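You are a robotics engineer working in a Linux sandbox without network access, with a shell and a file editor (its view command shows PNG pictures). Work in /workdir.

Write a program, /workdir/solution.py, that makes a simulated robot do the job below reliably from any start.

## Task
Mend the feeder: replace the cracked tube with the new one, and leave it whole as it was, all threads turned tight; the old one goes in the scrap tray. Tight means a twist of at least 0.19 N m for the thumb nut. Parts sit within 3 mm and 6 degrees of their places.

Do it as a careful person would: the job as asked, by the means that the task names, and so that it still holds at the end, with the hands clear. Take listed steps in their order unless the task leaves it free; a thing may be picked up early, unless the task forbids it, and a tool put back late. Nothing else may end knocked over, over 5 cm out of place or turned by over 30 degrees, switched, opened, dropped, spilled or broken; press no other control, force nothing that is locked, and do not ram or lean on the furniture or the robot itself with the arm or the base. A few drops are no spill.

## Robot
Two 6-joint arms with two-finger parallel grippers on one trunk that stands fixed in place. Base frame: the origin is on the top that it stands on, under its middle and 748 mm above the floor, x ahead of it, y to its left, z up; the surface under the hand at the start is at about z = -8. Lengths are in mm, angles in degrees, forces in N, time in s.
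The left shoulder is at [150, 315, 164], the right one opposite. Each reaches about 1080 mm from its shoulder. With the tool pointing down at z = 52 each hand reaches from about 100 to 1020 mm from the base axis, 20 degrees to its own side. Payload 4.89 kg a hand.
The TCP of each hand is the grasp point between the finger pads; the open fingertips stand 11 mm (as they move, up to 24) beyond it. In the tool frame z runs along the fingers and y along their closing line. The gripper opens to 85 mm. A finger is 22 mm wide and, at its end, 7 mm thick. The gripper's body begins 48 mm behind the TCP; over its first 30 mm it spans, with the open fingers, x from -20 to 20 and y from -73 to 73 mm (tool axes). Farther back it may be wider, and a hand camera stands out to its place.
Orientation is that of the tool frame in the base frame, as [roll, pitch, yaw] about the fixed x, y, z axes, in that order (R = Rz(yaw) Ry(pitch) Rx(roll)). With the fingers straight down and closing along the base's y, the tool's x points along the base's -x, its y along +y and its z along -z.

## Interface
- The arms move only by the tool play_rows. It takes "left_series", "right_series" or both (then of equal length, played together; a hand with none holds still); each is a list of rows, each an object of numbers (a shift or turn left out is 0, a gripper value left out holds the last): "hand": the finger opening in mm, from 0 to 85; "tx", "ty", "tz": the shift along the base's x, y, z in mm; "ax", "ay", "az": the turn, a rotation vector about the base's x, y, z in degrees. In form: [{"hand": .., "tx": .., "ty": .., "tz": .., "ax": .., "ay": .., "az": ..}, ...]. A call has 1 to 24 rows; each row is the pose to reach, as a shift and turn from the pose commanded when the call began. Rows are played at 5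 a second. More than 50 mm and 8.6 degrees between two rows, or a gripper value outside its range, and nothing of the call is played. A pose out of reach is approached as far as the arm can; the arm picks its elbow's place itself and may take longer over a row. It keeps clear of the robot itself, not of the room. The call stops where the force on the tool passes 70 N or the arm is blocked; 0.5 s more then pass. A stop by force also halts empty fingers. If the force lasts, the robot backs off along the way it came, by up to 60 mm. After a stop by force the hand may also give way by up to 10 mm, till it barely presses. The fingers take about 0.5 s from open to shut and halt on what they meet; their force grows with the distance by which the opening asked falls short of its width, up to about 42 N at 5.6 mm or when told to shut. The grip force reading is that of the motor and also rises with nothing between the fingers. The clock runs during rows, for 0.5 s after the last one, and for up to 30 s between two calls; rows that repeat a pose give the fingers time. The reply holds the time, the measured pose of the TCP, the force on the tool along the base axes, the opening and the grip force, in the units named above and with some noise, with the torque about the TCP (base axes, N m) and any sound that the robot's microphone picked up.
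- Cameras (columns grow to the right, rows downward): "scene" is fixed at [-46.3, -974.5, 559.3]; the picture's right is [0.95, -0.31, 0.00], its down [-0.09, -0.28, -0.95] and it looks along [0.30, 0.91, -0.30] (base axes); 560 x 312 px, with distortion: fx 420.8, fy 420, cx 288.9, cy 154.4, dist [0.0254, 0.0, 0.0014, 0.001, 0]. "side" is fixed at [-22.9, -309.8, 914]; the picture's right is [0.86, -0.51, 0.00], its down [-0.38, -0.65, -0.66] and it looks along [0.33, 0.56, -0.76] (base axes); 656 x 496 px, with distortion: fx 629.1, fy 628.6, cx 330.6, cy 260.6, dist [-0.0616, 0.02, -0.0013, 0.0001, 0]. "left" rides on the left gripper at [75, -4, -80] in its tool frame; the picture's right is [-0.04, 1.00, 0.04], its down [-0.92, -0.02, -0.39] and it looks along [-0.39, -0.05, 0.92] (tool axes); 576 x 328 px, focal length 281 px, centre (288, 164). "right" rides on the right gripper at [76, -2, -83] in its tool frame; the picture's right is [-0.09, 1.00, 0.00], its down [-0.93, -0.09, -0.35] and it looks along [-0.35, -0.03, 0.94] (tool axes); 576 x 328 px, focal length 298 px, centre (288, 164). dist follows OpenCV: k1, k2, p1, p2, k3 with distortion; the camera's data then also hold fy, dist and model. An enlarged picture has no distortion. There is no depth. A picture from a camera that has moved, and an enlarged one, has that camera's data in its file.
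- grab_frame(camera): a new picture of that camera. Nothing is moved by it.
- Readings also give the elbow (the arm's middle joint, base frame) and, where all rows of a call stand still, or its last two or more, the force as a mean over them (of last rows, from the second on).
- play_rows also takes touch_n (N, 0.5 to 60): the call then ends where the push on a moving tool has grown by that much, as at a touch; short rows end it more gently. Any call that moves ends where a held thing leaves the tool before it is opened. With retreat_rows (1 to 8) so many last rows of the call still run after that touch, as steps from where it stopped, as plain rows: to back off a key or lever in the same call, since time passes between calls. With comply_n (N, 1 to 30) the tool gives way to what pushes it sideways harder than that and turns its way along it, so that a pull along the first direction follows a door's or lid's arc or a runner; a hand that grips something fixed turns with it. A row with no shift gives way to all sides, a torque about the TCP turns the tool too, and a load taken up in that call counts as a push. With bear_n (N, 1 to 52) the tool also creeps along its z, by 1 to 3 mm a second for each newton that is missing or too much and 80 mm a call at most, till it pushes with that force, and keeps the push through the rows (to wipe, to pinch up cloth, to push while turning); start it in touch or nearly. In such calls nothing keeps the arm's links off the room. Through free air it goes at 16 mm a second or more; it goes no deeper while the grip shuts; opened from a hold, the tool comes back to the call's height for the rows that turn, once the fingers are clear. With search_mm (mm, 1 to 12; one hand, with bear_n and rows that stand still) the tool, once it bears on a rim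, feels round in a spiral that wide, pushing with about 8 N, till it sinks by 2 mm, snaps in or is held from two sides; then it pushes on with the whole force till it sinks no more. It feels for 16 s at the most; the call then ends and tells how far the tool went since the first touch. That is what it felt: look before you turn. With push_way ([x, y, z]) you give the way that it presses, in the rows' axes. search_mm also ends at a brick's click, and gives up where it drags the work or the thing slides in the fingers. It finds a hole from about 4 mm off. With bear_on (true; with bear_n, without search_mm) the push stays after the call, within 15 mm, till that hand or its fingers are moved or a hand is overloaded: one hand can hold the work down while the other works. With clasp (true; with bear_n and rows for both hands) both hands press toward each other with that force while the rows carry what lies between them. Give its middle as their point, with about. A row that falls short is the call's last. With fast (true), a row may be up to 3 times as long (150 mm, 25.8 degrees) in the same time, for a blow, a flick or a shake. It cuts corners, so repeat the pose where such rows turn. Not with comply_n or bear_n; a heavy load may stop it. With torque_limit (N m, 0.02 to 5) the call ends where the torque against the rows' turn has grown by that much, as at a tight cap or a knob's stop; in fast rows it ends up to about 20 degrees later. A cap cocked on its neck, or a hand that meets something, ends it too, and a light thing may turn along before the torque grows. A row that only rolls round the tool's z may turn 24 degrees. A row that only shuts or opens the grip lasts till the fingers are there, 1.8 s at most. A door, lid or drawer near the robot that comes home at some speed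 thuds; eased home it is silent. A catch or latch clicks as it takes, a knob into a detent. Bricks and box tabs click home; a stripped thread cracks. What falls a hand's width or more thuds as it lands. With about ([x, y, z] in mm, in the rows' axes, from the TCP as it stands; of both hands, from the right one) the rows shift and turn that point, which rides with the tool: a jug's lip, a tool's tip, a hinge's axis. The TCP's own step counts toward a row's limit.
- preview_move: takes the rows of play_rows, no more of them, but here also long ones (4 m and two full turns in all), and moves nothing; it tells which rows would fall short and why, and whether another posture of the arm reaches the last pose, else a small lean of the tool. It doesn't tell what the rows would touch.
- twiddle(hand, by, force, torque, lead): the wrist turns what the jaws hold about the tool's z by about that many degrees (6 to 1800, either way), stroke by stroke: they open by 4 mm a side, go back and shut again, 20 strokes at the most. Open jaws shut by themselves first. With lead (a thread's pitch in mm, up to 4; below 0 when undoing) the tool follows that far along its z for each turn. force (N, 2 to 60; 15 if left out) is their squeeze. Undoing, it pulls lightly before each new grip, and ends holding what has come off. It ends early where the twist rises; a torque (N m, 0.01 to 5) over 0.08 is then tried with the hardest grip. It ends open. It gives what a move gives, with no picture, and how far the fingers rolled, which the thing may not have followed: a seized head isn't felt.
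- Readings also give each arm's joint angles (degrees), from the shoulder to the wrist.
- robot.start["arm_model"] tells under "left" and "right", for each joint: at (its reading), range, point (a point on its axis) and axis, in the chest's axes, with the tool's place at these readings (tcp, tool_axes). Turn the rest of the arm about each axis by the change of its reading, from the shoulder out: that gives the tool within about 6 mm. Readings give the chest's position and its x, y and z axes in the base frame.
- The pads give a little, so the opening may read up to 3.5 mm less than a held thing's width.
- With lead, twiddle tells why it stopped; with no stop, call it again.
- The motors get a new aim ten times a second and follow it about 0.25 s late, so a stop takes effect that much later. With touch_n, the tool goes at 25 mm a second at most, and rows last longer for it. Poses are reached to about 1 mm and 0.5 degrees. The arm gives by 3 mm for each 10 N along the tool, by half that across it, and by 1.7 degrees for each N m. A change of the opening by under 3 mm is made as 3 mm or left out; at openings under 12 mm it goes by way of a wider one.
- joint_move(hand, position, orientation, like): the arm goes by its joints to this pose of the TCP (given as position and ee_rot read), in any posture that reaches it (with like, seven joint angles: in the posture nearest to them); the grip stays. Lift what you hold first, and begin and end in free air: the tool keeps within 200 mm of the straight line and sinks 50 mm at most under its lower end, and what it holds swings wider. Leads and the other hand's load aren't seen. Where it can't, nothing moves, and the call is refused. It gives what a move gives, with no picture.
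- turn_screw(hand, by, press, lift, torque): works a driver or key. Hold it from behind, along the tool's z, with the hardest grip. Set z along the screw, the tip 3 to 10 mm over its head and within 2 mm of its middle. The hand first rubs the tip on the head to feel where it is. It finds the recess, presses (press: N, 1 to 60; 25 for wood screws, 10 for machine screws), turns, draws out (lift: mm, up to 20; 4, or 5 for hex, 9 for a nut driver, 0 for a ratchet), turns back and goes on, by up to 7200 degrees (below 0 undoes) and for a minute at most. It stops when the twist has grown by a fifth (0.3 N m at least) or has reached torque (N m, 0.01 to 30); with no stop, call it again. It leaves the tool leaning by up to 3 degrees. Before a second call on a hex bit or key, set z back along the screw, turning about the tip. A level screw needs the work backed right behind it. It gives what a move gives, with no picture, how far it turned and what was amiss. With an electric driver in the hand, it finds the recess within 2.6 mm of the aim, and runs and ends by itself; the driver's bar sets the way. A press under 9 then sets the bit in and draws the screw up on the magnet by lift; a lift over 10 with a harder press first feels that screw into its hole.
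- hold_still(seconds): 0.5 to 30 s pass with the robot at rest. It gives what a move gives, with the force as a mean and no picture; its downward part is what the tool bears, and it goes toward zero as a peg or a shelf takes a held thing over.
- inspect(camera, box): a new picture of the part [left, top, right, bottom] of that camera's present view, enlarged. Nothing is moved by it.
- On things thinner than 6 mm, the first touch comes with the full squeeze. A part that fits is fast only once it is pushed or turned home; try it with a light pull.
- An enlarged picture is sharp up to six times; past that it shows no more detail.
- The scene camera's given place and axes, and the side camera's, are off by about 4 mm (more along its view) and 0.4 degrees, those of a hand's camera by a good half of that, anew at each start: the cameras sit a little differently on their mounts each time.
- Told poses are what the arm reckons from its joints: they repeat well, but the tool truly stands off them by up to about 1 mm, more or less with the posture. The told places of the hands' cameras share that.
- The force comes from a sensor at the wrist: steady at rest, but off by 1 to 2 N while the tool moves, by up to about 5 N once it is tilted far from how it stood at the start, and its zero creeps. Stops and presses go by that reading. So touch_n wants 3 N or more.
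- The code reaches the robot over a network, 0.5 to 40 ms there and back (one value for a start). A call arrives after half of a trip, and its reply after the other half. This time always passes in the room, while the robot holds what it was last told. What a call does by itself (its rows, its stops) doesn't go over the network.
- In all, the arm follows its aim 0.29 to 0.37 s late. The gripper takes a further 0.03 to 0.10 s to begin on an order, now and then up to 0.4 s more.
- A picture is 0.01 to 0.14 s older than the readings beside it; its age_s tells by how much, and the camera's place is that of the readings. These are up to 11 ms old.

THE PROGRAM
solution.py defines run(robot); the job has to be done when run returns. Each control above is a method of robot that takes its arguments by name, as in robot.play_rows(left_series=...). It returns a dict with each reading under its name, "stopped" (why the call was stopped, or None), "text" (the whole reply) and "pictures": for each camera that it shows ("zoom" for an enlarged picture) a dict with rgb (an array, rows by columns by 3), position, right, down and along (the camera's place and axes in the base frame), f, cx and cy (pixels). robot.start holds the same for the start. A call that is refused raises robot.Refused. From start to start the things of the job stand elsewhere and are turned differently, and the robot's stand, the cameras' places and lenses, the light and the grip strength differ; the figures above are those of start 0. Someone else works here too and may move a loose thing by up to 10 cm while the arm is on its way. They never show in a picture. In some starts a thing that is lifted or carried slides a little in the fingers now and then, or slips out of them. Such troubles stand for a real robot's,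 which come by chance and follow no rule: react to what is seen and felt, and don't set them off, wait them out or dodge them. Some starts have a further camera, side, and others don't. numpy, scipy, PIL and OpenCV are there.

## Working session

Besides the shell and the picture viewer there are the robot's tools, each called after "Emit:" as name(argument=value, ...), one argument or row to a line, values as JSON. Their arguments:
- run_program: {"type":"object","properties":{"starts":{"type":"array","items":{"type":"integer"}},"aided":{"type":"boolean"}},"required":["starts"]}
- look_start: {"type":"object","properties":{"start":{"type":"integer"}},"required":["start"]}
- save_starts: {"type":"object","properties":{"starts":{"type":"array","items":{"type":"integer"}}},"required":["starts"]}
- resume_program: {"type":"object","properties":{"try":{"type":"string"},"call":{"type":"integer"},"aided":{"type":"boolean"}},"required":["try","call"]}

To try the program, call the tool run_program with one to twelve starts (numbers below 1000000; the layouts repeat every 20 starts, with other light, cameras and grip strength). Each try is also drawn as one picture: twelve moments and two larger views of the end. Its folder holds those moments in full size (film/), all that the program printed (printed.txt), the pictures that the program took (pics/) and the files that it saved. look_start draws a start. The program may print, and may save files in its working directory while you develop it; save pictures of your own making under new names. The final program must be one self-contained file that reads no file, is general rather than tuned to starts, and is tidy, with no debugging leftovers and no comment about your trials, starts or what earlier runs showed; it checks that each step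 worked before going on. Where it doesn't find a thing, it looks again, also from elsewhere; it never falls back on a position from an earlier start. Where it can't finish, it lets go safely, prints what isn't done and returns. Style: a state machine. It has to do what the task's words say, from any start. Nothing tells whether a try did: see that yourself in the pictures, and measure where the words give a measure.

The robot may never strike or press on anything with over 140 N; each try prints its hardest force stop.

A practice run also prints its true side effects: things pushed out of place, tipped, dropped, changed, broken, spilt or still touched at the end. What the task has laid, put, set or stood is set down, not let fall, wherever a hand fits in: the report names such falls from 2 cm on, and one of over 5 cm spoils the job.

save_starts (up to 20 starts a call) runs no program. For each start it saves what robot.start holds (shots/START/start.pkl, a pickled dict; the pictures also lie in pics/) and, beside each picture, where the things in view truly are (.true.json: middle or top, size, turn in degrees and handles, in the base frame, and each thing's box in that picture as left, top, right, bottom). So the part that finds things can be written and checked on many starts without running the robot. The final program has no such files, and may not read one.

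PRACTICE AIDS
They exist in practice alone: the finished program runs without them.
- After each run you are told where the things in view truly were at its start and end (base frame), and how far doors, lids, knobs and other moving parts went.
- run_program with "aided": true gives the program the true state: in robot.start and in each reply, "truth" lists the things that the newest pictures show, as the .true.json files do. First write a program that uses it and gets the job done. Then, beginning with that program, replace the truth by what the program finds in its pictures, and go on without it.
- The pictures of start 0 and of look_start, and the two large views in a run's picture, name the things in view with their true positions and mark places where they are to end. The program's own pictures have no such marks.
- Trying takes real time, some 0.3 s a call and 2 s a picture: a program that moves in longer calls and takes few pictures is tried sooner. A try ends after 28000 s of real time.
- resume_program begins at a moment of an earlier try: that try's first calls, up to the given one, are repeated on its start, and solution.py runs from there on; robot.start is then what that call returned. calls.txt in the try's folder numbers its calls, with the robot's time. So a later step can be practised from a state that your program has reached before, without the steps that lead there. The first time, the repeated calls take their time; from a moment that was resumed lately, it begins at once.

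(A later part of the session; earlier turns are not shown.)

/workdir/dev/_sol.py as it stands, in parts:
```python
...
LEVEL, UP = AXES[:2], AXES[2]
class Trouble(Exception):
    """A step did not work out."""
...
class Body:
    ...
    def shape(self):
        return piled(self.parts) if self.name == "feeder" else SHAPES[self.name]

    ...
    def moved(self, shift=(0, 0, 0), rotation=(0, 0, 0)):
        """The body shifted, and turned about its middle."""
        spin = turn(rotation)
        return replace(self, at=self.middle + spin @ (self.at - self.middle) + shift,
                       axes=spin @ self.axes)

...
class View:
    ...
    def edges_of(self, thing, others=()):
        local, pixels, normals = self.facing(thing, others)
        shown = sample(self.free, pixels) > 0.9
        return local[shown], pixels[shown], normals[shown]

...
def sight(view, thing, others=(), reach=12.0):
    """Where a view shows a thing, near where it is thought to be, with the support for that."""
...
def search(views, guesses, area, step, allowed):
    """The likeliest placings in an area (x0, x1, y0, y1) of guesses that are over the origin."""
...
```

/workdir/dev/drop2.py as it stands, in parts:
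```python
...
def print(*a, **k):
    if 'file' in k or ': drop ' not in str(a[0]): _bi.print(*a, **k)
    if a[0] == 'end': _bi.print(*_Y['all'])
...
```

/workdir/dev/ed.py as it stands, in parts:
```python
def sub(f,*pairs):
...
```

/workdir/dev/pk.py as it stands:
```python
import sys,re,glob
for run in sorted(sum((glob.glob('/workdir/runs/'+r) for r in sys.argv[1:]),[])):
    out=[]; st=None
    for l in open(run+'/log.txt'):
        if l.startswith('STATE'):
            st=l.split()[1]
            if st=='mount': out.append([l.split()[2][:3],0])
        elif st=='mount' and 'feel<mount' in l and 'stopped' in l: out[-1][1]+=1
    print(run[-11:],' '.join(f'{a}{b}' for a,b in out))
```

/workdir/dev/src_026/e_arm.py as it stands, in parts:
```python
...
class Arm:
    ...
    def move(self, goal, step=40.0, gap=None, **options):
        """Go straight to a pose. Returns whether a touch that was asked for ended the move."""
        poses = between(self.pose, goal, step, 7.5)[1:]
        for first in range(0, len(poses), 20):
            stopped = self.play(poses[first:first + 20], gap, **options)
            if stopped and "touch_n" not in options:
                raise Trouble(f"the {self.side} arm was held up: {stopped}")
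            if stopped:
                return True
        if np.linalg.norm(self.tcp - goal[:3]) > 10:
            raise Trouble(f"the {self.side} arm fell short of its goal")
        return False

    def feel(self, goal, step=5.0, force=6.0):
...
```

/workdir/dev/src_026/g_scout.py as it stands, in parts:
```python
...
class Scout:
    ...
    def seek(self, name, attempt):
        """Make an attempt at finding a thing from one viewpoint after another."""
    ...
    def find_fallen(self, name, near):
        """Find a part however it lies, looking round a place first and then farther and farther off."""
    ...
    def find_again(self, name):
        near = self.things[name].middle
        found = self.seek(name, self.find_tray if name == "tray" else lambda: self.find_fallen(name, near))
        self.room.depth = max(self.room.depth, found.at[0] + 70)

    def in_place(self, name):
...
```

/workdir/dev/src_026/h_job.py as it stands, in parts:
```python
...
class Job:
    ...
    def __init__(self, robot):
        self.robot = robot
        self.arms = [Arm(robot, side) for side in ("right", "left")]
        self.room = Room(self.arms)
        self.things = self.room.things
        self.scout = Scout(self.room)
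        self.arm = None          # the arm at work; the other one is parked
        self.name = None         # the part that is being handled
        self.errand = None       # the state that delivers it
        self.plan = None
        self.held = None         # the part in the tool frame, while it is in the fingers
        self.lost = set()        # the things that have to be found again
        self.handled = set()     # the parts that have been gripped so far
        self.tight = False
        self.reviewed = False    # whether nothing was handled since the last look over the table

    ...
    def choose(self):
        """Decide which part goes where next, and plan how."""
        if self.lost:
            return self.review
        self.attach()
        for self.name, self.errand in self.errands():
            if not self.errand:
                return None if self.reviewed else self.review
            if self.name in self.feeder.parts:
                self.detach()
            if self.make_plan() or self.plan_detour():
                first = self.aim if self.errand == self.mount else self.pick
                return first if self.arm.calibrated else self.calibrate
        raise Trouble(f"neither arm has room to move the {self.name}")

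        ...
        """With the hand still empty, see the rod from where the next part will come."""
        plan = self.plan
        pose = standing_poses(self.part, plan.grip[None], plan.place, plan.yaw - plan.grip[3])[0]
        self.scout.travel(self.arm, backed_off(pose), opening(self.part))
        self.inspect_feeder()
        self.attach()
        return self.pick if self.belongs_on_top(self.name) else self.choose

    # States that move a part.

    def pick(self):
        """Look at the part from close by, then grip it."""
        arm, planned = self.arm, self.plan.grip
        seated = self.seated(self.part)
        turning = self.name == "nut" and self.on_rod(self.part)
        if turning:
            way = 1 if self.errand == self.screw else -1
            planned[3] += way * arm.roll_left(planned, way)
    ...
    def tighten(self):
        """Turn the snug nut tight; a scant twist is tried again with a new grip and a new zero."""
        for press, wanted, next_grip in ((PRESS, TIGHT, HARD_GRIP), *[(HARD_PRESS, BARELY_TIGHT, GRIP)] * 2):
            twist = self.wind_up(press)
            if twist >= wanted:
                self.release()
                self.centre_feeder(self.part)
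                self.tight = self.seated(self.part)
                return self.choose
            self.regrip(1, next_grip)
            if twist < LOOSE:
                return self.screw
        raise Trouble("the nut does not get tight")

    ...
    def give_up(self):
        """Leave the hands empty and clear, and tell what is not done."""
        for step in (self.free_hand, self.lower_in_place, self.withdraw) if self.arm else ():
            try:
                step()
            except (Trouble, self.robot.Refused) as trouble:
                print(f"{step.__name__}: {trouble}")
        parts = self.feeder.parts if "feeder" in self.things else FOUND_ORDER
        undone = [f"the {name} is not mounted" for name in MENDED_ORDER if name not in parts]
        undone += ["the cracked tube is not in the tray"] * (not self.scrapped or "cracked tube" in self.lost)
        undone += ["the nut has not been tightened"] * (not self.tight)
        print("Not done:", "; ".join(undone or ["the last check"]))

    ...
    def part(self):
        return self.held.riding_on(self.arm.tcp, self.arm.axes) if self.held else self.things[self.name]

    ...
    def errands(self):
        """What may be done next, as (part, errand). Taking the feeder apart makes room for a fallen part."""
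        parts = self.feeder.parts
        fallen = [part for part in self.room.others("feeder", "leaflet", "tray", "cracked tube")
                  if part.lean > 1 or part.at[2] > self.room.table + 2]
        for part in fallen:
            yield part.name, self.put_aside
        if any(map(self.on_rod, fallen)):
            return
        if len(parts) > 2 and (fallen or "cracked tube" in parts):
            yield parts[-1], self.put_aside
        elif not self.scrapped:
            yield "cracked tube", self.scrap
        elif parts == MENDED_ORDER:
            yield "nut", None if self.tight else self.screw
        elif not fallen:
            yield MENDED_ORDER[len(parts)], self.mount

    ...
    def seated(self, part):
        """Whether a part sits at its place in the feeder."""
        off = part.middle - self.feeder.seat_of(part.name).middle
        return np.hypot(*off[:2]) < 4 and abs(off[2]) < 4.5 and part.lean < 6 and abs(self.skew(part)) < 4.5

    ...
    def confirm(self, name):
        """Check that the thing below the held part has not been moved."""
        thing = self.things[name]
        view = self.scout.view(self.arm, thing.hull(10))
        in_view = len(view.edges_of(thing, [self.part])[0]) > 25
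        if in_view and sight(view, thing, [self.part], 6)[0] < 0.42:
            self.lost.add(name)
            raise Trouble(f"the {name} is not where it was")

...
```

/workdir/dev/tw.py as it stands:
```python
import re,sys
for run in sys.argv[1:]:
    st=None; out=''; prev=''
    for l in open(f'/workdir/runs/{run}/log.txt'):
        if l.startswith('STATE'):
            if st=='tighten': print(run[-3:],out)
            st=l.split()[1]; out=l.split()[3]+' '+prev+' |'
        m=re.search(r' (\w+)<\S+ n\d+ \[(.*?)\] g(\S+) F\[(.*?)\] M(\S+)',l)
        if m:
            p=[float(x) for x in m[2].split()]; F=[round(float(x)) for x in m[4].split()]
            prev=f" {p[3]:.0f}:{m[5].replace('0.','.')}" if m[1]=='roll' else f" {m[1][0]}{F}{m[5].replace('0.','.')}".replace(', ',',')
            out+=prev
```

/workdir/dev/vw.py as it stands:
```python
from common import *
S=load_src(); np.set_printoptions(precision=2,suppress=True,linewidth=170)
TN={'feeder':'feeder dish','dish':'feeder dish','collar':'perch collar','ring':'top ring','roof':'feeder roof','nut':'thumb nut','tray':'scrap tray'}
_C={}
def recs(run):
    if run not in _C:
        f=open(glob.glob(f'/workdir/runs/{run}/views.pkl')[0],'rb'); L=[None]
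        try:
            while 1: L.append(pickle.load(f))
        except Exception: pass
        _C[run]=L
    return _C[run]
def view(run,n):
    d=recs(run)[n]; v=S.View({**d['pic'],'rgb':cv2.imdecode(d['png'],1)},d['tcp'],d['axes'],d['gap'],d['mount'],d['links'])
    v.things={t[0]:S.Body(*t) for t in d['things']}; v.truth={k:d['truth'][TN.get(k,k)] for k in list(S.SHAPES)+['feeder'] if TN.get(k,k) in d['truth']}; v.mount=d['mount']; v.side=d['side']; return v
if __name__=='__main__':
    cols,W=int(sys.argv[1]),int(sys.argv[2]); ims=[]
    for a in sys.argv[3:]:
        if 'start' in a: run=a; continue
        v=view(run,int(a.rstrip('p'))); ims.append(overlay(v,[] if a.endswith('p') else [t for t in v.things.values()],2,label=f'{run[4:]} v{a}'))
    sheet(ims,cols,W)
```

```bash
cd /workdir/dev; python3 - <<'E'
import re,glob,collections
import numpy as np
C=collections.defaultdict(list)
for f in sorted(glob.glob('/workdir/runs/02[236]_*/log.txt')):
    st=''
    for l in open(f):
        if l.startswith('STATE'): st=l[6:].split(' #')[0]
        m=re.search(r'sight v(\d+) (\S+) (feeder|tray)',l)
        if m and st.split()[0] in('mount','scrap','leave_mounted','aim'): C[st].append((float(m[2]),f[14:].split('/')[0][2:],m[1]))
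for k,v in C.items(): print(k,len(v),np.median([x[0] for x in v]),sorted(v)[:4])
E
python3 vw.py 2 700 026_start97 40 40p
```

```text
scrap cracked tube 34 0.84 [(0.58, '6_start97', '26'), (0.61, '2_start68', '26'), (0.62, '6_start100', '26'), (0.63, '6_start108', '26')]
aim new tube 35 0.83 [(0.77, '2_start70', '27'), (0.77, '3_start83', '28'), (0.78, '2_start68', '28'), (0.78, '6_start100', '28')]
mount new tube 25 0.88 [(0.69, '2_start70', '29'), (0.7, '3_start85', '30'), (0.73, '2_start68', '30'), (0.76, '2_start73', '30')]
leave_mounted new tube 33 0.69 [(0.63, '2_start68', '32'), (0.64, '2_start72', '32'), (0.66, '3_start81', '32'), (0.66, '3_start89', '32')]
aim collar 34 0.73 [(0.65, '2_start68', '33'), (0.65, '2_start72', '33'), (0.67, '2_start76', '33'), (0.69, '6_start100', '33')]
mount collar 33 0.86 [(0.69, '3_start87', '36'), (0.77, '3_start80', '35'), (0.78, '3_start89', '35'), (0.78, '6_start95', '37')]
leave_mounted collar 38 0.745 [(0.69, '2_start72', '37'), (0.69, '3_start89', '38'), (0.69, '6_start95', '39'), (0.71, '2_start76', '37')]
aim short tube 35 0.77 [(0.71, '2_start76', '38'), (0.73, '3_start81', '38'), (0.74, '2_start69', '38'), (0.74, '3_start82', '38')]
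mount short tube 34 0.85 [(0.35, '6_start97', '40'), (0.45, '2_start75', '40'), (0.59, '6_start97', '52'), (0.66, '2_start69', '40')]
leave_mounted short tube 33 0.7 [(0.6, '2_start76', '42'), (0.66, '2_start72', '42'), (0.66, '2_start74', '44'), (0.66, '6_start100', '42')]
aim ring 34 0.72 [(0.64, '2_start76', '43'), (0.67, '2_start72', '43'), (0.67, '6_start100', '43'), (0.68, '2_start74', '45')]
mount ring 33 0.72 [(0.67, '2_start76', '45'), (0.68, '2_start74', '47'), (0.69, '2_start68', '45'), (0.69, '2_start72', '45')]
leave_mounted ring 33 0.82 [(0.73, '2_start76', '52'), (0.76, '6_start100', '47'), (0.78, '6_start95', '50'), (0.79, '2_start68', '47')]
aim roof 35 0.82 [(0.75, '2_start76', '53'), (0.78, '6_start100', '48'), (0.79, '2_start72', '48'), (0.79, '2_start74', '50')]
mount roof 33 0.8 [(0.58, '6_start99', '78'), (0.6, '3_start89', '52'), (0.63, '2_start69', '51'), (0.65, '6_start95', '53')]
leave_mounted roof 33 0.85 [(0.78, '2_start76', '57'), (0.81, '2_start68', '52'), (0.81, '6_start94', '52'), (0.81, '6_start99', '80')]
aim nut 36 0.85 [(0.75, '6_start100', '53'), (0.79, '6_start98', '54'), (0.8, '2_start68', '53'), (0.8, '2_start76', '58')]
mount nut 35 0.83 [(0.72, '2_start72', '55'), (0.76, '2_start76', '60'), (0.76, '6_start100', '55'), (0.79, '6_start108', '77')]
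leave_mounted nut 12 0.87 [(0.8, '2_start72', '58'), (0.84, '2_start68', '57'), (0.85, '2_start76', '62'), (0.86, '2_start77', '57')]
```

View /workdir/dev/t.png

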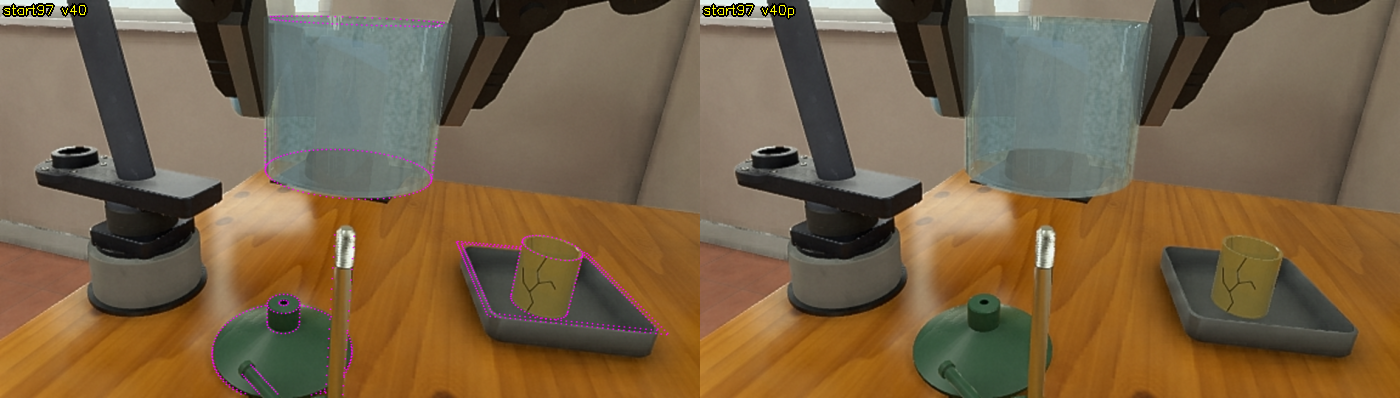

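```bash
cd /workdir/dev; python3 - <<'E'
from ed import sub
sub('src/h_job.py',
'if in_view and sight(view, thing, [self.part], 6)[0] < 0.42:',
'if in_view and all(sight(view, thing, [self.part], reach)[0] < 0.42 for reach in (0, 6)):')
sub('src/e_arm.py',
'''        if np.linalg.norm(self.tcp - goal[:3]) > 10:
            raise Trouble(f"the {self.side} arm fell short of its goal")
        return False
''','''        short = np.linalg.norm(self.tcp - goal[:3])
        if "touch_n" in options:
            return short > 4.5  # a touch after the last row is not told as a stop
        if short > 10:
            raise Trouble(f"the {self.side} arm fell short of its goal")
        return False
''')
E
python3 - <<'E'
from vw import *
v=view('026_start97',40); f=v.things['feeder']; p=v.things['short tube']
print([S.sight(v,f,[p],r)[0] for r in (0,6)])
for d in ([20,0,0],[0,20,0],[-7,19,0],[-17,47,0],[17,-47,0]): print(d,[round(S.sight(v,f.moved(d),[p],r)[0],2) for r in (0,6)],len(v.edges_of(f.moved(d),[p])[0]))
E
python3 pk.py $(cd ../runs; ls -d 026_*) 2>&1 | cut -c1-200 | tail -14; grep -h "feeder is not" ../runs/*/printed.txt | sort | uniq -c;  grep -l "tray is not" ../runs/*/printed.txt
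```

```text
[0.7506820451694751, 0.351545456813138]
[20, 0, 0] [0.16, 0.21] 42
[0, 20, 0] [0.1, 0.19] 137
[-7, 19, 0] [0.19, 0.12] 142
[-17, 47, 0] [0.15, 0.17] 238
[17, -47, 0] [0.15, 0.09] 8
26_start100 new1 col1 sho1 rin1 roo1 nut1
26_start108 new1 col1 sho1 rin1 roo1 nut1
026_start90 new1 col2 sho1 rin1 roo1 nut1
026_start91 new1 col1 sho1 rin1 roo1 nut1
026_start92 new1 col1 sho1 rin1 roo1 nut1
026_start93 new1 col1 sho1 rin1 roo1 nut1
026_start94 new1 col1 sho1 rin1 roo1 nut1
026_start95 new3 col1 sho1 rin1 roo1 nut1
026_start96 new1 col1 sho1 rin1 roo1 nut1
026_start97 new1 col1 sho0 sho1 rin1 roo1 nut1
026_start98 new1 col2 sho1 rin1 roo1 nut1
026_start99 new2 col1 sho1 rin1 roo0 roo1 nut1
     11 mount: the feeder is not where it was
```

```bash
cd /workdir/dev; grep -n -B8 -A26 "!! mount" ../runs/026_start99/log.txt | sed 's/  */ /g' | cut -c1-150
```

```text
361- sight v66 0.90 roof mid [ 335. -175.1 14.9] lean 0.0 yaw -82 moved [ 0.2 -0. 0. ] 
362- r#287 t473 r feel<reach_for n14 [ 334.9 -174.7 43.4 109.8 -0.1] g47.4/0 F[ 0.4 -0.9 0.4] M-0.01 
363- r#288 t474 r set_gap<grip n2 [ 334.9 -174.7 43.4 110.1 -0.1] g25.0/31 F[-0.4 0. 2.2] M0.01 
364-STATE lift roof #288 t474
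365- r#289 t475 r feel<lift n2 [ 334.9 -174.7 51. 110.1 -0.1] g25.0/31 F[-0.7 0.2 -1.1] M-0.01 
366- r#290 t477 r lift<<module> n3 [ 334.8 -174.7 76.1 110.1 -0.1] g25.0/32 F[-0.2 0.5 -1.3] M-0.01 
367-STATE mount roof #290 t477
368- !! play_shifts Trouble('the part slipped out of the fingers')
369: !! mount Trouble('the part slipped out of the fingers')
370-STATE recover roof #291 t479
371-STATE review roof #291 t479
372- r#292 t482 r travel<withdraw n15 [ 304.6 -229.7 654.9 0.1 -15.8] g10.2/0 F[-0.8 2.4 -0.2] M0.08 
373- r#293 t484 r set_gap<withdraw n2 [ 304.6 -229.7 654.9 0.1 -16. ] g85.1/0 F[-0.8 2.5 0.1] M0.08 
374- r#294 t486 l man_lookouts<look_from_above n7 [303.6 230.1 655.2 0.2 -20.1] g85.1/0 F[ 0.3 -0.2 0.3] M-0.05 
375- sight v67 0.84 feeder mid [297.9 -18.6 83.4] lean 0.0 yaw -82 moved [0.2 0.9 0. ] 
376- sight v68 0.87 feeder mid [297.5 -19.6 83.4] lean 0.0 yaw -82 moved [-0.2 -0. 0. ] 
377- sight v69 0.98 tray mid [251.6 198.2 9.3] lean 0.0 yaw 7 moved [-1.8 0.8 0. ] 
378- sight v70 0.94 nut mid [185.6 -98.6 9.2] lean 0.0 yaw -89 moved [-0. 0.7 0. ] 
379- sight v71 0.91 cracked tube mid [252.8 198.2 27.9] lean 0.0 yaw -82 moved [-0.4 0.8 0. ] 
380- exam v75 0.88 roof mid [ 329.6 -171. 14.7] lean 0.0 yaw 2 
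381- found roof mid [ 329.6 -171. 14.7] lean 0.0 yaw 2 1.041 
382-STATE choose roof #303 t486
383- plan right roof (array([ 329.6, -171. , 43.3, -0. , 0. ]), array([297.7, -19.5, 120.4]), -84)
384- r#304 t495 l employ<make_plan n7 [ 59.5 200.6 679.6 -40.1 -0. ] g85.1/0 F[0.2 0.6 0.6] M0.01 
385-STATE aim roof #304 t495
386- r#305 t496 r set_gap<travel n2 [ 304.7 -229.7 654.9 0.1 -16. ] g47.4/0 F[-0.6 2.5 0. ] M0.07 
387- r#306 t500 r travel<aim n12 [297.6 -19.8 239.8 -84.1 0.2] g47.4/0 F[ 0.1 -0.4 0.6] M0.01 
388- sight v76 0.81 feeder mid [298.1 -19.3 83.4] lean 0.0 yaw -82 moved [0.4 0.2 0. ] 
389- onrod v76 0.91 ring mid [298.2 -18.9 122.8] lean 0.5 yaw -83 
390-STATE pick roof #307 t500
391- r#308 t503 r travel<pick n12 [ 329.2 -170.6 113.2 0.1 -0.1] g47.4/0 F[0.4 0.2 0.1] M0.01 
392- sight v77 0.91 roof mid [ 330.3 -171.6 14.7] lean 0.0 yaw 2 moved [ 0.7 -0.6 0. ] 
393- r#310 t506 r feel<reach_for n14 [ 330.3 -171.6 43.4 -0. -0.1] g47.4/0 F[ 0.3 1.2 -0.2] M0.01 
394- r#311 t508 r set_gap<grip n2 [ 330.2 -171.6 43.5 -0. -0.1] g25.0/32 F[-0.3 -0.7 0.4] M0.01 
395-STATE lift roof #311 t508
```

```bash
cd /workdir/dev; python3 - <<'E'
from ed import sub
sub('src/h_job.py',
'''        self.tight = False
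''','''        self.tightness = 0.0     # the twist with which the nut was turned tight at its seat
''',
'return None if self.reviewed else self.review','return self.finish if self.reviewed else self.review',
'self.tight = self.seated(self.part)','self.tightness = twist if self.seated(self.part) else 0.0',
'(not self.tight)','(not self.tightness)',
'None if self.tight else','None if self.tightness else',
'''    # States that move a part.
''','''    def finish(self):
        print(f"Done: the feeder is mended, and its nut is tight at {self.tightness:.2f} N m")

    # States that move a part.
''')
sub('src/g_scout.py',
'''        near = self.things[name].middle
        found = self.seek(name, self.find_tray if name == "tray" else lambda: self.find_fallen(name, near))
        self.room.depth = max(self.room.depth, found.at[0] + 70)
''','''        """Find a lost thing. A round one does not show its yaw, and is taken to have kept it."""
        known = self.things[name]
        found = self.seek(name, self.find_tray if name == "tray" else lambda: self.find_fallen(name, known.middle))
        self.room.depth = max(self.room.depth, found.at[0] + 70)
        if found.lean < 1 and not found.shape.period:
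            self.things[name] = found.moved(rotation=(known.yaw - found.yaw) * UP)
''')
E
grep -n "tight\b" src/*.py | head -20; ./build.sh dev; rm -rf src_027; cp -r src src_027
```

```text
src/h_job.py:28:        self.tightness = 0.0     # the twist with which the nut was turned tight at its seat
src/h_job.py:122:        print(f"Done: the feeder is mended, and its nut is tight at {self.tightness:.2f} N m")
src/h_job.py:268:        """Turn the snug nut tight; a scant twist is tried again with a new grip and a new zero."""
src/h_job.py:279:        raise Trouble("the nut does not get tight")
src/h_job.py:557:        """Returns the twist that the turn met, counted toward tight."""
src/h_job.py:571:            tight = lasting >= BARELY_TIGHT
src/h_job.py:573:            if spent or tight[:-5].any() or (tight.any() and twists[-1] >= MOST_TWIST):
1921 solution.py
```

Emit:
run_program(
  starts=[101,102,103,104,105,106,107,109,110,111,112,113],
)

```text
start 101: the program ran to its end; ended at 626 s after 423 calls; force stops 0; side effects: none; picture: runs/027_start101/film.png
truly, at the start (base frame, mm): feeder dish middle [215.0, 56.0, 77.0], turned -78.0 degrees; new tube middle [372.0, 28.0, 20.0], turned 136.0 degrees; perch collar middle [215.0, 56.0, 69.0], turned -78.0 degrees; short tube middle [215.0, 56.0, 93.0], turned -78.0 degrees; feeder roof middle [215.0, 56.0, 132.0], turned -78.0 degrees; thumb nut middle [215.0, 56.0, 166.0], turned -78.0 degrees; cracked tube middle [215.0, 56.0, 36.0], turned -78.0 degrees; scrap tray top [336.0, 388.0, -5.0], turned -113.0 degrees; leaflet middle [554.0, 138.0, 121.0], turned -94.0 degrees; scrap tray middle [336.0, 388.0, 5.0], turned -113.0 degrees; bird seed carton middle [621.0, 558.0, 87.0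], turned -30.0 degrees
truly, at the end (base frame, mm): feeder dish middle [215.0, 56.0, 77.0], turned -78.0 degrees; new tube middle [214.0, 57.0, 36.0], turned 57.0 degrees; perch collar middle [215.0, 56.0, 69.0], turned -77.0 degrees; short tube middle [215.0, 56.0, 93.0], turned -78.0 degrees; feeder roof middle [214.0, 56.0, 132.0], turned -79.0 degrees; thumb nut middle [215.0, 56.0, 166.0], turned -176.0 degrees; cracked tube middle [340.0, 384.0, 23.0], turned -78.0 degrees; scrap tray top [336.0, 388.0, -5.0], turned -113.0 degrees
Done: the feeder is mended, and its nut is tight at 0.31 N m
end 625.3 423 60

start 102: the program ran to its end; ended at 807 s after 523 calls; force stops 0; side effects: none; picture: runs/027_start102/film.png
truly, at the start (base frame, mm): feeder dish middle [188.0, 71.0, 83.0], turned -66.0 degrees; new tube middle [95.0, -111.0, 26.0], turned -108.0 degrees; perch collar middle [188.0, 71.0, 75.0], turned -66.0 degrees; short tube middle [188.0, 71.0, 99.0], turned -66.0 degrees; feeder roof middle [188.0, 71.0, 138.0], turned -66.0 degrees; thumb nut middle [188.0, 71.0, 172.0], turned -66.0 degrees; cracked tube middle [188.0, 71.0, 42.0], turned -66.0 degrees; scrap tray top [231.0, 313.0, 2.0], turned -85.0 degrees; leaflet middle [498.0, -67.0, 130.0], turned -85.0 degrees; bird seed carton middle [509.0, 544.0, 58.0], turned -33.0 degrees
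truly, at the end (base frame, mm): feeder dish middle [188.0, 71.0, 83.0], turned -66.0 degrees; new tube middle [188.0, 71.0, 42.0], turned -112.0 degrees; perch collar middle [188.0, 71.0, 75.0], turned -64.0 degrees; short tube middle [188.0, 72.0, 99.0], turned -70.0 degrees; feeder roof middle [188.0, 71.0, 138.0], turned -65.0 degrees; thumb nut middle [188.0, 71.0, 172.0], turned 11.0 degrees; cracked tube middle [227.0, 313.0, 30.0], turned -64.0 degrees; scrap tray top [231.0, 313.0, 2.0], turned -85.0 degrees
pick: the nut is not where it was
Done: the feeder is mended, and its nut is tight at 0.29 N m
end 806.0 523 87

start 103: the program ran to its end; ended at 711 s after 495 calls; force stops 0; side effects: none; picture: runs/027_start103/film.png
truly, at the start (base frame, mm): feeder dish middle [350.0, -131.0, 87.0], turned -58.0 degrees; new tube middle [390.0, -275.0, 28.0], turned 86.0 degrees; perch collar middle [350.0, -131.0, 79.0], turned -58.0 degrees; short tube middle [350.0, -131.0, 103.0], turned -58.0 degrees; feeder roof middle [350.0, -131.0, 143.0], turned -58.0 degrees; thumb nut middle [350.0, -131.0, 178.0], turned -58.0 degrees; cracked tube middle [350.0, -131.0, 46.0], turned -58.0 degrees; scrap tray top [347.0, 152.0, 4.0], turned -83.0 degrees; leaflet middle [600.0, -175.0, 139.0], turned -100.0 degrees; scrap tray middle [347.0, 152.0, 13.0], turned -83.0 degrees; bird seed carton middle [637.0, 333.0, 93.0], turned -109.0 degrees
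truly, at the end (base frame, mm): feeder dish middle [348.0, -132.0, 87.0], turned -57.0 degrees; new tube middle [349.0, -132.0, 46.0], turned 27.0 degrees; perch collar middle [349.0, -133.0, 79.0], turned -57.0 degrees; short tube middle [349.0, -133.0, 103.0], turned -55.0 degrees; feeder roof middle [348.0, -132.0, 143.0], turned -52.0 degrees; thumb nut middle [348.0, -132.0, 178.0], turned -34.0 degrees; cracked tube middle [345.0, 153.0, 32.0], turned -57.0 degrees; scrap tray top [347.0, 152.0, 4.0], turned -83.0 degrees
Done: the feeder is mended, and its nut is tight at 0.35 N m
end 710.5 495 66

start 104: the program ran to its end; ended at 639 s after 406 calls; force stops 0; side effects: none; picture: runs/027_start104/film.png
truly, at the start (base frame, mm): feeder dish middle [233.0, 80.0, 92.0], turned -97.0 degrees; new tube middle [269.0, -98.0, 29.0], turned -154.0 degrees; perch collar middle [233.0, 80.0, 83.0], turned -97.0 degrees; short tube middle [233.0, 80.0, 109.0], turned -97.0 degrees; feeder roof middle [233.0, 80.0, 152.0], turned -97.0 degrees; thumb nut middle [233.0, 80.0, 189.0], turned -97.0 degrees; cracked tube middle [233.0, 80.0, 48.0], turned -97.0 degrees; scrap tray top [362.0, 292.0, 3.0], turned -90.0 degrees; leaflet middle [522.0, -90.0, 131.0], turned -94.0 degrees; bird seed carton middle [697.0, 491.0, 86.0], turned -85.0 degrees
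truly, at the end (base frame, mm): feeder dish middle [233.0, 80.0, 92.0], turned -98.0 degrees; new tube middle [234.0, 79.0, 48.0], turned -162.0 degrees; perch collar middle [234.0, 80.0, 83.0], turned -98.0 degrees; short tube middle [234.0, 80.0, 109.0], turned -98.0 degrees; feeder roof middle [234.0, 79.0, 152.0], turned -98.0 degrees; thumb nut middle [233.0, 80.0, 189.0], turned -91.0 degrees; cracked tube middle [363.0, 294.0, 33.0], turned -98.0 degrees; scrap tray top [363.0, 292.0, 3.0], turned -90.0 degrees
Done: the feeder is mended, and its nut is tight at 0.30 N m
end 638.4 406 60

start 105: the program ran to its end; ended at 706 s after 463 calls; force stops 0; side effects: none; picture: runs/027_start105/film.png
truly, at the start (base frame, mm): feeder dish middle [303.0, -107.0, 86.0], turned -17.0 degrees; new tube middle [273.0, -274.0, 22.0], turned -50.0 degrees; perch collar middle [303.0, -107.0, 77.0], turned -17.0 degrees; short tube middle [303.0, -107.0, 103.0], turned -17.0 degrees; feeder roof middle [303.0, -107.0, 146.0], turned -17.0 degrees; thumb nut middle [303.0, -107.0, 183.0], turned -17.0 degrees; cracked tube middle [303.0, -107.0, 41.0], turned -17.0 degrees; scrap tray top [247.0, 201.0, -5.0], turned -65.0 degrees; leaflet middle [567.0, 29.0, 131.0], turned -80.0 degrees
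truly, at the end (base frame, mm): feeder dish middle [303.0, -107.0, 86.0], turned -18.0 degrees; new tube middle [304.0, -107.0, 40.0], turned -67.0 degrees; perch collar middle [303.0, -107.0, 76.0], turned -16.0 degrees; short tube middle [305.0, -107.0, 103.0], turned 12.0 degrees; feeder roof middle [303.0, -107.0, 146.0], turned -18.0 degrees; thumb nut middle [303.0, -107.0, 183.0], turned 148.0 degrees; cracked tube middle [249.0, 202.0, 26.0], turned -47.0 degrees; scrap tray top [247.0, 201.0, -5.0], turned -65.0 degrees
pick: the roof is not where it was
Done: the feeder is mended, and its nut is tight at 0.31 N m
end 706.0 463 79

start 106: the program ran to its end; ended at 674 s after 473 calls; force stops 0; side effects: none; picture: runs/027_start106/film.png
truly, at the start (base frame, mm): feeder dish middle [305.0, 54.0, 96.0], turned -92.0 degrees; new tube middle [291.0, -103.0, 30.0], turned -154.0 degrees; perch collar middle [305.0, 54.0, 87.0], turned -92.0 degrees; short tube middle [305.0, 54.0, 114.0], turned -92.0 degrees; feeder roof middle [305.0, 54.0, 159.0], turned -92.0 degrees; thumb nut middle [305.0, 54.0, 198.0], turned -92.0 degrees; cracked tube middle [305.0, 54.0, 49.0], turned -92.0 degrees; scrap tray top [351.0, 295.0, 2.0], turned -104.0 degrees; leaflet middle [571.0, 53.0, 125.0], turned -80.0 degrees; bird seed carton middle [603.0, 427.0, 61.0], turned 72.0 degrees; scrap tray middle [351.0, 295.0, 12.0], turned -104.0 degrees
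truly, at the end (base frame, mm): feeder dish middle [305.0, 54.0, 96.0], turned -92.0 degrees; new tube middle [305.0, 54.0, 49.0], turned -66.0 degrees; perch collar middle [305.0, 54.0, 87.0], turned -92.0 degrees; short tube middle [306.0, 53.0, 114.0], turned -91.0 degrees; feeder roof middle [306.0, 53.0, 159.0], turned -56.0 degrees; thumb nut middle [305.0, 54.0, 197.0], turned 68.0 degrees; cracked tube middle [347.0, 295.0, 34.0], turned -92.0 degrees; scrap tray top [350.0, 295.0, 2.0], turned -104.0 degrees
pick: the fingers did not close on the short tube
Done: the feeder is mended, and its nut is tight at 0.28 N m
end 673.6 473 82

start 107: the program ran to its end; ended at 665 s after 436 calls; force stops 0; side effects: none; picture: runs/027_start107/film.png
truly, at the start (base frame, mm): feeder dish middle [232.0, -166.0, 81.0], turned -90.0 degrees; new tube middle [18.0, -237.0, 22.0], turned 74.0 degrees; perch collar middle [232.0, -166.0, 72.0], turned -90.0 degrees; short tube middle [232.0, -166.0, 97.0], turned -90.0 degrees; feeder roof middle [232.0, -166.0, 136.0], turned -90.0 degrees; thumb nut middle [232.0, -166.0, 170.0], turned -90.0 degrees; cracked tube middle [232.0, -166.0, 39.0], turned -90.0 degrees; scrap tray top [307.0, 130.0, -2.0], turned -112.0 degrees; leaflet middle [470.0, -133.0, 136.0], turned -110.0 degrees; bird seed carton middle [605.0, 234.0, 78.0], turned -48.0 degrees; scrap tray middle [307.0, 130.0, 8.0], turned -112.0 degrees
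truly, at the end (base frame, mm): feeder dish middle [231.0, -168.0, 81.0], turned -90.0 degrees; new tube middle [231.0, -168.0, 39.0], turned 73.0 degrees; perch collar middle [232.0, -168.0, 72.0], turned -90.0 degrees; short tube middle [232.0, -167.0, 97.0], turned -90.0 degrees; feeder roof middle [232.0, -168.0, 136.0], turned -91.0 degrees; thumb nut middle [231.0, -168.0, 170.0], turned -143.0 degrees; cracked tube middle [306.0, 131.0, 26.0], turned -90.0 degrees; scrap tray top [307.0, 130.0, -2.0], turned -112.0 degrees
Done: the feeder is mended, and its nut is tight at 0.35 N m
end 664.9 436 61

start 109: the program ran to its end; ended at 701 s after 498 calls; force stops 0; side effects: none; picture: runs/027_start109/film.png
truly, at the start (base frame, mm): feeder dish middle [272.0, -60.0, 78.0], turned -102.0 degrees; new tube middle [192.0, -200.0, 21.0], turned 110.0 degrees; perch collar middle [272.0, -60.0, 70.0], turned -102.0 degrees; short tube middle [272.0, -60.0, 94.0], turned -102.0 degrees; feeder roof middle [272.0, -60.0, 133.0], turned -102.0 degrees; thumb nut middle [272.0, -60.0, 166.0], turned -102.0 degrees; cracked tube middle [272.0, -60.0, 38.0], turned -102.0 degrees; scrap tray top [351.0, 146.0, -3.0], turned -81.0 degrees; leaflet middle [616.0, -84.0, 134.0], turned -80.0 degrees; scrap tray middle [351.0, 146.0, 8.0], turned -81.0 degrees
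truly, at the end (base frame, mm): feeder dish middle [271.0, -61.0, 78.0], turned -102.0 degrees; new tube middle [271.0, -61.0, 38.0], turned 97.0 degrees; perch collar middle [270.0, -61.0, 70.0], turned -102.0 degrees; short tube middle [271.0, -61.0, 94.0], turned -105.0 degrees; feeder roof middle [271.0, -62.0, 133.0], turned -103.0 degrees; thumb nut middle [271.0, -61.0, 166.0], turned 22.0 degrees; cracked tube middle [351.0, 150.0, 25.0], turned -131.0 degrees; scrap tray top [351.0, 146.0, -3.0], turned -81.0 degrees
Done: the feeder is mended, and its nut is tight at 0.35 N m
end 700.9 498 64

start 110: the program ran to its end; ended at 686 s after 478 calls; force stops 0; side effects: none; picture: runs/027_start110/film.png
truly, at the start (base frame, mm): feeder dish middle [186.0, 263.0, 82.0], turned -92.0 degrees; new tube middle [183.0, 24.0, 24.0], turned -73.0 degrees; perch collar middle [187.0, 263.0, 74.0], turned -92.0 degrees; short tube middle [187.0, 263.0, 98.0], turned -92.0 degrees; feeder roof middle [186.0, 263.0, 137.0], turned -91.0 degrees; thumb nut middle [186.0, 263.0, 171.0], turned -92.0 degrees; cracked tube middle [187.0, 263.0, 41.0], turned -92.0 degrees; scrap tray top [265.0, 467.0, 1.0], turned -97.0 degrees; leaflet middle [516.0, 112.0, 138.0], turned -94.0 degrees
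truly, at the end (base frame, mm): feeder dish middle [186.0, 263.0, 82.0], turned -92.0 degrees; new tube middle [186.0, 263.0, 41.0], turned -76.0 degrees; perch collar middle [186.0, 263.0, 74.0], turned -94.0 degrees; short tube middle [186.0, 263.0, 98.0], turned -91.0 degrees; feeder roof middle [186.0, 263.0, 137.0], turned -89.0 degrees; thumb nut middle [186.0, 263.0, 171.0], turned -86.0 degrees; cracked tube middle [268.0, 466.0, 29.0], turned -95.0 degrees; scrap tray top [265.0, 467.0, 1.0], turned -97.0 degrees
Done: the feeder is mended, and its nut is tight at 0.32 N m
end 686.1 478 68

start 111: the program ran to its end; ended at 681 s after 441 calls; force stops 0; side effects: none; picture: runs/027_start111/film.png
truly, at the start (base frame, mm): feeder dish middle [346.0, -65.0, 88.0], turned -143.0 degrees; new tube middle [246.0, -275.0, 27.0], turned -136.0 degrees; perch collar middle [346.0, -65.0, 80.0], turned -143.0 degrees; short tube middle [346.0, -65.0, 105.0], turned -143.0 degrees; feeder roof middle [346.0, -65.0, 147.0], turned -143.0 degrees; thumb nut middle [346.0, -65.0, 182.0], turned -143.0 degrees; cracked tube middle [346.0, -65.0, 45.0], turned -143.0 degrees; scrap tray top [279.0, 198.0, 2.0], turned -72.0 degrees; leaflet middle [568.0, 64.0, 137.0], turned -73.0 degrees
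truly, at the end (base frame, mm): feeder dish middle [346.0, -66.0, 88.0], turned -144.0 degrees; new tube middle [347.0, -66.0, 45.0], turned -100.0 degrees; perch collar middle [346.0, -66.0, 80.0], turned -146.0 degrees; short tube middle [347.0, -66.0, 105.0], turned -146.0 degrees; feeder roof middle [346.0, -67.0, 147.0], turned -144.0 degrees; thumb nut middle [346.0, -66.0, 182.0], turned 91.0 degrees; cracked tube middle [280.0, 201.0, 31.0], turned -143.0 degrees; scrap tray top [279.0, 198.0, 2.0], turned -72.0 degrees
Done: the feeder is mended, and its nut is tight at 0.30 N m
end 680.2 441 62

start 112: the program ran to its end; ended at 692 s after 447 calls; force stops 0; side effects: none; picture: runs/027_start112/film.png
truly, at the start (base frame, mm): feeder dish middle [303.0, -14.0, 85.0], turned -81.0 degrees; new tube middle [280.0, -199.0, 26.0], turned 98.0 degrees; perch collar middle [303.0, -14.0, 77.0], turned -81.0 degrees; short tube middle [303.0, -14.0, 101.0], turned -81.0 degrees; feeder roof middle [303.0, -14.0, 141.0], turned -81.0 degrees; thumb nut middle [303.0, -14.0, 175.0], turned -81.0 degrees; cracked tube middle [303.0, -14.0, 43.0], turned -81.0 degrees; scrap tray top [273.0, 330.0, 2.0], turned -82.0 degrees; leaflet middle [554.0, 57.0, 138.0], turned -94.0 degrees; bird seed carton middle [628.0, 501.0, 82.0], turned -92.0 degrees; scrap tray middle [273.0, 330.0, 12.0], turned -82.0 degrees
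truly, at the end (base frame, mm): feeder dish middle [302.0, -13.0, 85.0], turned -81.0 degrees; new tube middle [303.0, -13.0, 43.0], turned 23.0 degrees; perch collar middle [303.0, -13.0, 76.0], turned -82.0 degrees; short tube middle [304.0, -13.0, 101.0], turned -81.0 degrees; feeder roof middle [303.0, -13.0, 141.0], turned -77.0 degrees; thumb nut middle [302.0, -13.0, 175.0], turned 176.0 degrees; cracked tube middle [269.0, 330.0, 31.0], turned -115.0 degrees; scrap tray top [273.0, 330.0, 2.0], turned -82.0 degrees
pick: the fingers did not close on the nut
Done: the feeder is mended, and its nut is tight at 0.30 N m
end 691.4 447 73

start 113: the program ran to its end; ended at 621 s after 420 calls; force stops 0; side effects: none; picture: runs/027_start113/film.png
truly, at the start (base frame, mm): feeder dish middle [225.0, 90.0, 80.0], turned -82.0 degrees; new tube middle [372.0, 34.0, 22.0], turned 40.0 degrees; perch collar middle [225.0, 90.0, 72.0], turned -82.0 degrees; feeder roof middle [225.0, 90.0, 135.0], turned -82.0 degrees; thumb nut middle [225.0, 90.0, 168.0], turned -82.0 degrees; cracked tube middle [225.0, 90.0, 39.0], turned -82.0 degrees; scrap tray top [341.0, 359.0, -2.0], turned -114.0 degrees; bird seed carton middle [625.0, 542.0, 89.0], turned -57.0 degrees; scrap tray middle [341.0, 359.0, 9.0], turned -114.0 degrees; leaflet middle [578.0, 54.0, 127.0], turned -90.0 degrees
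truly, at the end (base frame, mm): feeder dish middle [225.0, 90.0, 80.0], turned -83.0 degrees; new tube middle [225.0, 90.0, 39.0], turned -40.0 degrees; perch collar middle [225.0, 91.0, 72.0], turned -81.0 degrees; feeder roof middle [226.0, 90.0, 135.0], turned -82.0 degrees; thumb nut middle [225.0, 90.0, 168.0], turned -49.0 degrees; cracked tube middle [342.0, 360.0, 26.0], turned -112.0 degrees; scrap tray top [341.0, 359.0, -2.0], turned -114.0 degrees
Done: the feeder is mended, and its nut is tight at 0.33 N m
end 620.8 420 61
```

```bash
cd /workdir/dev; python3 pk.py $(cd ../runs; ls -d 027_*) | cut -c9-; for s in 102 103 106 109 110; do echo $s $(grep STATE ../runs/027_start$s/log.txt | awk '{t=substr($NF,2); if(p&&t-pt>24) printf "%s:%d ",p,t-pt; p=$2; pt=t}'); done; python3 tw.py 027_start106 027_start109 | cut -c1-700; grep "plan.*\(roof\|short\).*array" ../runs/027_start10[56]/log.txt | sed 's/  */ /g; s/array//g' | cut -c17-140
```

```text
101 new1 col1 sho1 rin1 roo1 nut1
102 new1 col1 col1 col1 sho1 rin1 roo1 nut1
103 new1 col1 sho1 rin1 roo1 nut1
104 new1 col1 sho1 rin1 roo1 nut1
105 new3 col1 sho1 rin1 roo1 nut1
106 new7 col1 sho1 rin1 roo1 nut1
107 new1 col1 sho1 rin1 roo1 nut1
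109 new1 col1 sho1 rin4 roo1 nut1
110 new1 col4 sho1 rin4 roo4 nut1
111 new1 col3 sho1 rin1 roo1 nut1
112 new1 col1 sho1 rin1 roo1 nut1
113 new2 col1 sho1 rin1 roo1 nut1
102 unscrew:103 screw:164
103 loosen:27 unscrew:94 screw:164 tighten:26
106 unscrew:95 mount:35 screw:146
109 unscrew:99 mount:28 screw:180
110 unscrew:72 mount:26 screw:167 tighten:35
106 #454  106:.12 | 103:.14 100:.20 98:.22 96:.24 94:.23 92:.28 90:.32 88:.28 86:.29 n[-1,1,2].11 s[1,0,0]-.01 r[0,0,0].01
109 #477  -34:.13 | -37:.13 -41:.17 -43:.19 -46:.21 -48:.25 -50:.27 -52:.28 -54:.31 -56:.33 -58:.35 -60:.35 n[0,0,0].24 s[0,0,0].00 r[0,0,0]-.01
t105/log.txt: plan right roof (([ 303.3, -105.7, 175.2, 140. , 0. ]), ([ 135. , -100. , -9.1]), 140)
t105/log.txt: plan right short tube (([ 309.5, -108.5, 116.9, 160. , 45. ]), ([285. , 75. , -9.1]), 160)
t105/log.txt: plan left short tube (([278.5, 76.4, 26.7, -10. , 45. ]), ([ 303.5, -105.9, 81.7]), 20)
t105/log.txt: plan left roof (([134.7, -99.5, 41.5, 70. , 0. ]), ([ 303.6, -106.2, 125.5]), 70)
t105/log.txt: plan right roof (([ 74.5, -106. , 41.3, 80. , 0. ]), ([ 303.7, -106.4, 125.5]), 80)
t106/log.txt: plan left roof (([305.4, 54.4, 188.5, 30. , 0. ]), ([160. , 150. , -1.1]), 30)
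t106/log.txt: plan left short tube (([300.8, 49.9, 128.1, 40. , 45. ]), ([ 435. , -100. , -1.1]), 40)
t106/log.txt: plan left short tube (([ 430.3, -104.6, 34.7, 40. , 45. ]), ([305.5, 54.6, 92.3]), 40)
t106/log.txt: plan left short tube (([ 358.6, -149.4, 34.7, 10. , 45. ]), ([305.4, 54.6, 92.3]), 10)
t106/log.txt: plan left roof (([160.4, 149.3, 50. , 30. , 0. ]), ([306.2, 54.5, 137.3]), 30)
```

```bash
cd /workdir/dev; awk '/STATE mount collar/{p=1} /STATE aim short/{exit} p' ../runs/027_start102/log.txt | grep -E "STATE|onrod|seated|plan.*array|sight.*collar" | sed 's/  */ /g; s/array//g' | cut -c1-130; awk '/STATE mount new/{p=1} /STATE leave/{exit} p' ../runs/027_start106/log.txt | sed 's/  */ /g; s/array//g' | grep -v "mount<" | cut -c1-120; awk '/STATE mount ring/{p=1} /STATE leave_mounted ring/{exit} p' ../runs/027_start110/log.txt | sed 's/  */ /g; s/array//g' | grep -v "mount<" | cut -c1-120
```

```text
STATE mount collar #203 t359
STATE leave_mounted collar #210 t374
 onrod v37 0.72 collar mid [188.2 72.3 74.8] lean 0.5 yaw -65 
STATE choose collar #213 t377
 plan left short tube (([308.5, -7.9, 33.1, 80. , 45. ]), ([188.1, 70.6, 80.1]), 80)
STATE mount new tube #184 t304
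 r#185 t307 l travel<carry_over n7 [286. -97.5 263.3 -40. 44.7] g54.4/62 F[-0.2 -0.6 -0.4] M0.06 
 r#186 t310 l travel<carry_over n12 [301.6 50.1 263.7 47.3 44.9] g54.4/63 F[-0.7 0.7 -2.2] M-0.06 
 sight v30 0.91 feeder mid [305.8 55. 96.6] lean 0.0 yaw 87 moved [0.4 0.6 0. ] 
 gauge v31 new tube mid [305.8 55.7 245.7] lean 0.4 yaw 87 change(tool) [-0.8 0.8 -0.5] 
 r#189 t314 l feel<mount n20 [301.5 49.4 165.2 47. 45. ] g54.4/62 F[0. 0.1 0.2] M0.02 
 r#190 t318 l feel<mount n17 [301.5 48.8 82. 47. 45. ] g54.4/62 F[0.2 0. 0.4] M0.02 
 r#191 t320 l feel<mount n7 [300.9 48.6 74.9 47. 44.7] g54.4/62 F[ 0.3 -0.3 0.2] M0.03 stopped in row 5 (left hand): the
 gauge v32 new tube mid [305.5 53.8 63.7] lean 0.6 yaw 87 change(tool) [ 0. -0.4 0. ] 
 r#194 t322 l feel<mount n1 [301.4 49.6 82.1 47.1 45. ] g54.4/63 F[0.3 0.2 0.1] M-0.01 
 r#195 t323 l feel<mount n7 [300.7 49. 74.7 47.1 44.7] g54.4/62 F[0.2 0.1 0. ] M0.02 stopped in row 5 (left hand): the f
 gauge v33 new tube mid [305.6 55.1 63.7] lean 0.4 yaw 87 change(tool) [-0. -0. -0.] 
 r#198 t325 l feel<mount n1 [300.5 49.1 81.4 47.1 45.1] g54.4/63 F[ 0.7 0.3 -0.3] M0.03 
 r#199 t326 l feel<mount n7 [300. 48.4 74.4 47.1 45.1] g54.4/62 F[-0.2 0.2 -0.3] M-0.02 stopped in row 5 (left hand): th
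 gauge v34 new tube mid [305.1 54.7 63.4] lean 0.4 yaw 87 change(tool) [0.3 0.1 0.2] 
 r#202 t328 l feel<mount n1 [302.5 51.2 81.4 47.1 45.1] g54.4/62 F[0.3 0.4 0. ] M-0.01 
 r#203 t330 l feel<mount n7 [302.2 51. 77.2 47.1 45. ] g54.4/62 F[-0.4 -0.4 0.8] M0.00 stopped in row 4 (left hand): the
 gauge v35 new tube mid [307.5 56.3 65.2] lean 0.4 yaw 87 change(tool) [-0.1 0. -0.1] 
 r#206 t331 l feel<mount n1 [302.3 48.9 81.2 47.1 44.7] g54.4/63 F[ 0.2 0.2 -0.3] M0.02 
 r#207 t333 l feel<mount n7 [302.1 48.7 75.7 47.1 44.6] g54.4/63 F[ 0. -0.1 0.5] M0.07 stopped in row 4 (left hand): the
 gauge v36 new tube mid [307.2 53.9 64.6] lean 0.5 yaw 87 change(tool) [-0. -0.2 -0. ] 
 r#210 t334 l feel<mount n1 [300.2 50.6 81.3 47.1 45.1] g54.4/63 F[ 0.8 -0.2 0. ] M0.07 
 r#211 t336 l feel<mount n7 [300. 50.2 75.3 47. 45. ] g54.4/62 F[ 0. -1. 2.1] M0.07 stopped in row 5 (left hand): the fo
 gauge v37 new tube mid [304.9 56.1 63.5] lean 0.4 yaw 87 change(tool) [ 0.1 -0.3 0. ] 
 r#214 t338 l feel<mount n1 [299.4 48.2 80.9 47.2 45. ] g54.4/62 F[0.5 0.1 0.1] M0.05 
 r#215 t339 l feel<mount n7 [299.6 48. 69.1 47.6 44.7] g54.4/63 F[ 0.4 -0.4 1.9] M0.04 stopped in row 7 (left hand): the
STATE mount ring #231 t384
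 r#232 t387 l travel<carry_over n9 [186. 263.9 251.6 139.8 -0.1] g50.6/43 F[ 0. 0.2 -1.4] M-0.01 
 r#233 t388 l travel<carry_over n2 [186. 263.8 211.3 140.3 -0.3] g50.6/44 F[ 0.4 0.7 -0.6] M0.01 
 sight v47 0.77 feeder mid [186.1 263.7 83.1] lean 0.0 yaw 87 moved [0.1 0. 0. ] 
 gauge v48 ring mid [185.3 264.1 194.6] lean 0.3 yaw 88 change(tool) [-1. 0.2 -0.8] 
 r#236 t389 l feel<mount n3 [186.1 263.7 200.7 140.3 -0.3] g50.6/44 F[-0.8 -0.3 0.6] M-0.02 
 r#237 t391 l feel<mount n20 [186. 264. 189.1 140.3 -0.3] g50.6/43 F[-1.1 -0.2 -0.2] M-0.02 stopped in row 7 (left hand)
 gauge v49 ring mid [185.5 264.1 179.3] lean 0.3 yaw 88 change(tool) [ 0.1 -0.2 0.1] 
 r#240 t393 l feel<mount n1 [187.3 263. 196. 140.3 -0.3] g50.6/43 F[-1.1 -0.3 -0.4] M-0.03 
 r#241 t395 l feel<mount n20 [186.6 263. 190.2 140.3 -0.2] g50.6/43 F[-1.6 0.3 0.1] M-0.02 stopped in row 5 (left hand):
 gauge v50 ring mid [186.6 263.2 180.3] lean 0.3 yaw 88 change(tool) [0. 0.2 0. ] 
 r#244 t396 l feel<mount n1 [188.5 262.9 197. 140.3 -0.3] g50.6/43 F[-0.6 0. -0.4] M-0.03 
 r#245 t398 l feel<mount n20 [189. 262.8 191.7 140.3 -0.3] g50.6/43 F[-0.3 -0.3 1.2] M-0.02 stopped in row 5 (left hand)
 gauge v51 ring mid [188.3 263.1 181.8] lean 0.3 yaw 88 change(tool) [-0.2 0.2 -0.2] 
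 r#248 t400 l feel<mount n1 [185.5 264.5 198.1 140.3 0.2] g50.6/43 F[ 0.1 -0.3 0.3] M-0.01 
 r#249 t405 l feel<mount n20 [185.8 264.4 139.1 140.3 0.2] g50.6/43 F[-1.1 0. 0.6] M-0.01 
 r#250 t406 l feel<mount n3 [185.8 263.8 135.8 140.3 0.1] g50.6/43 F[-0.4 -0.3 1.6] M-0.03 stopped in row 3 (left hand):
```

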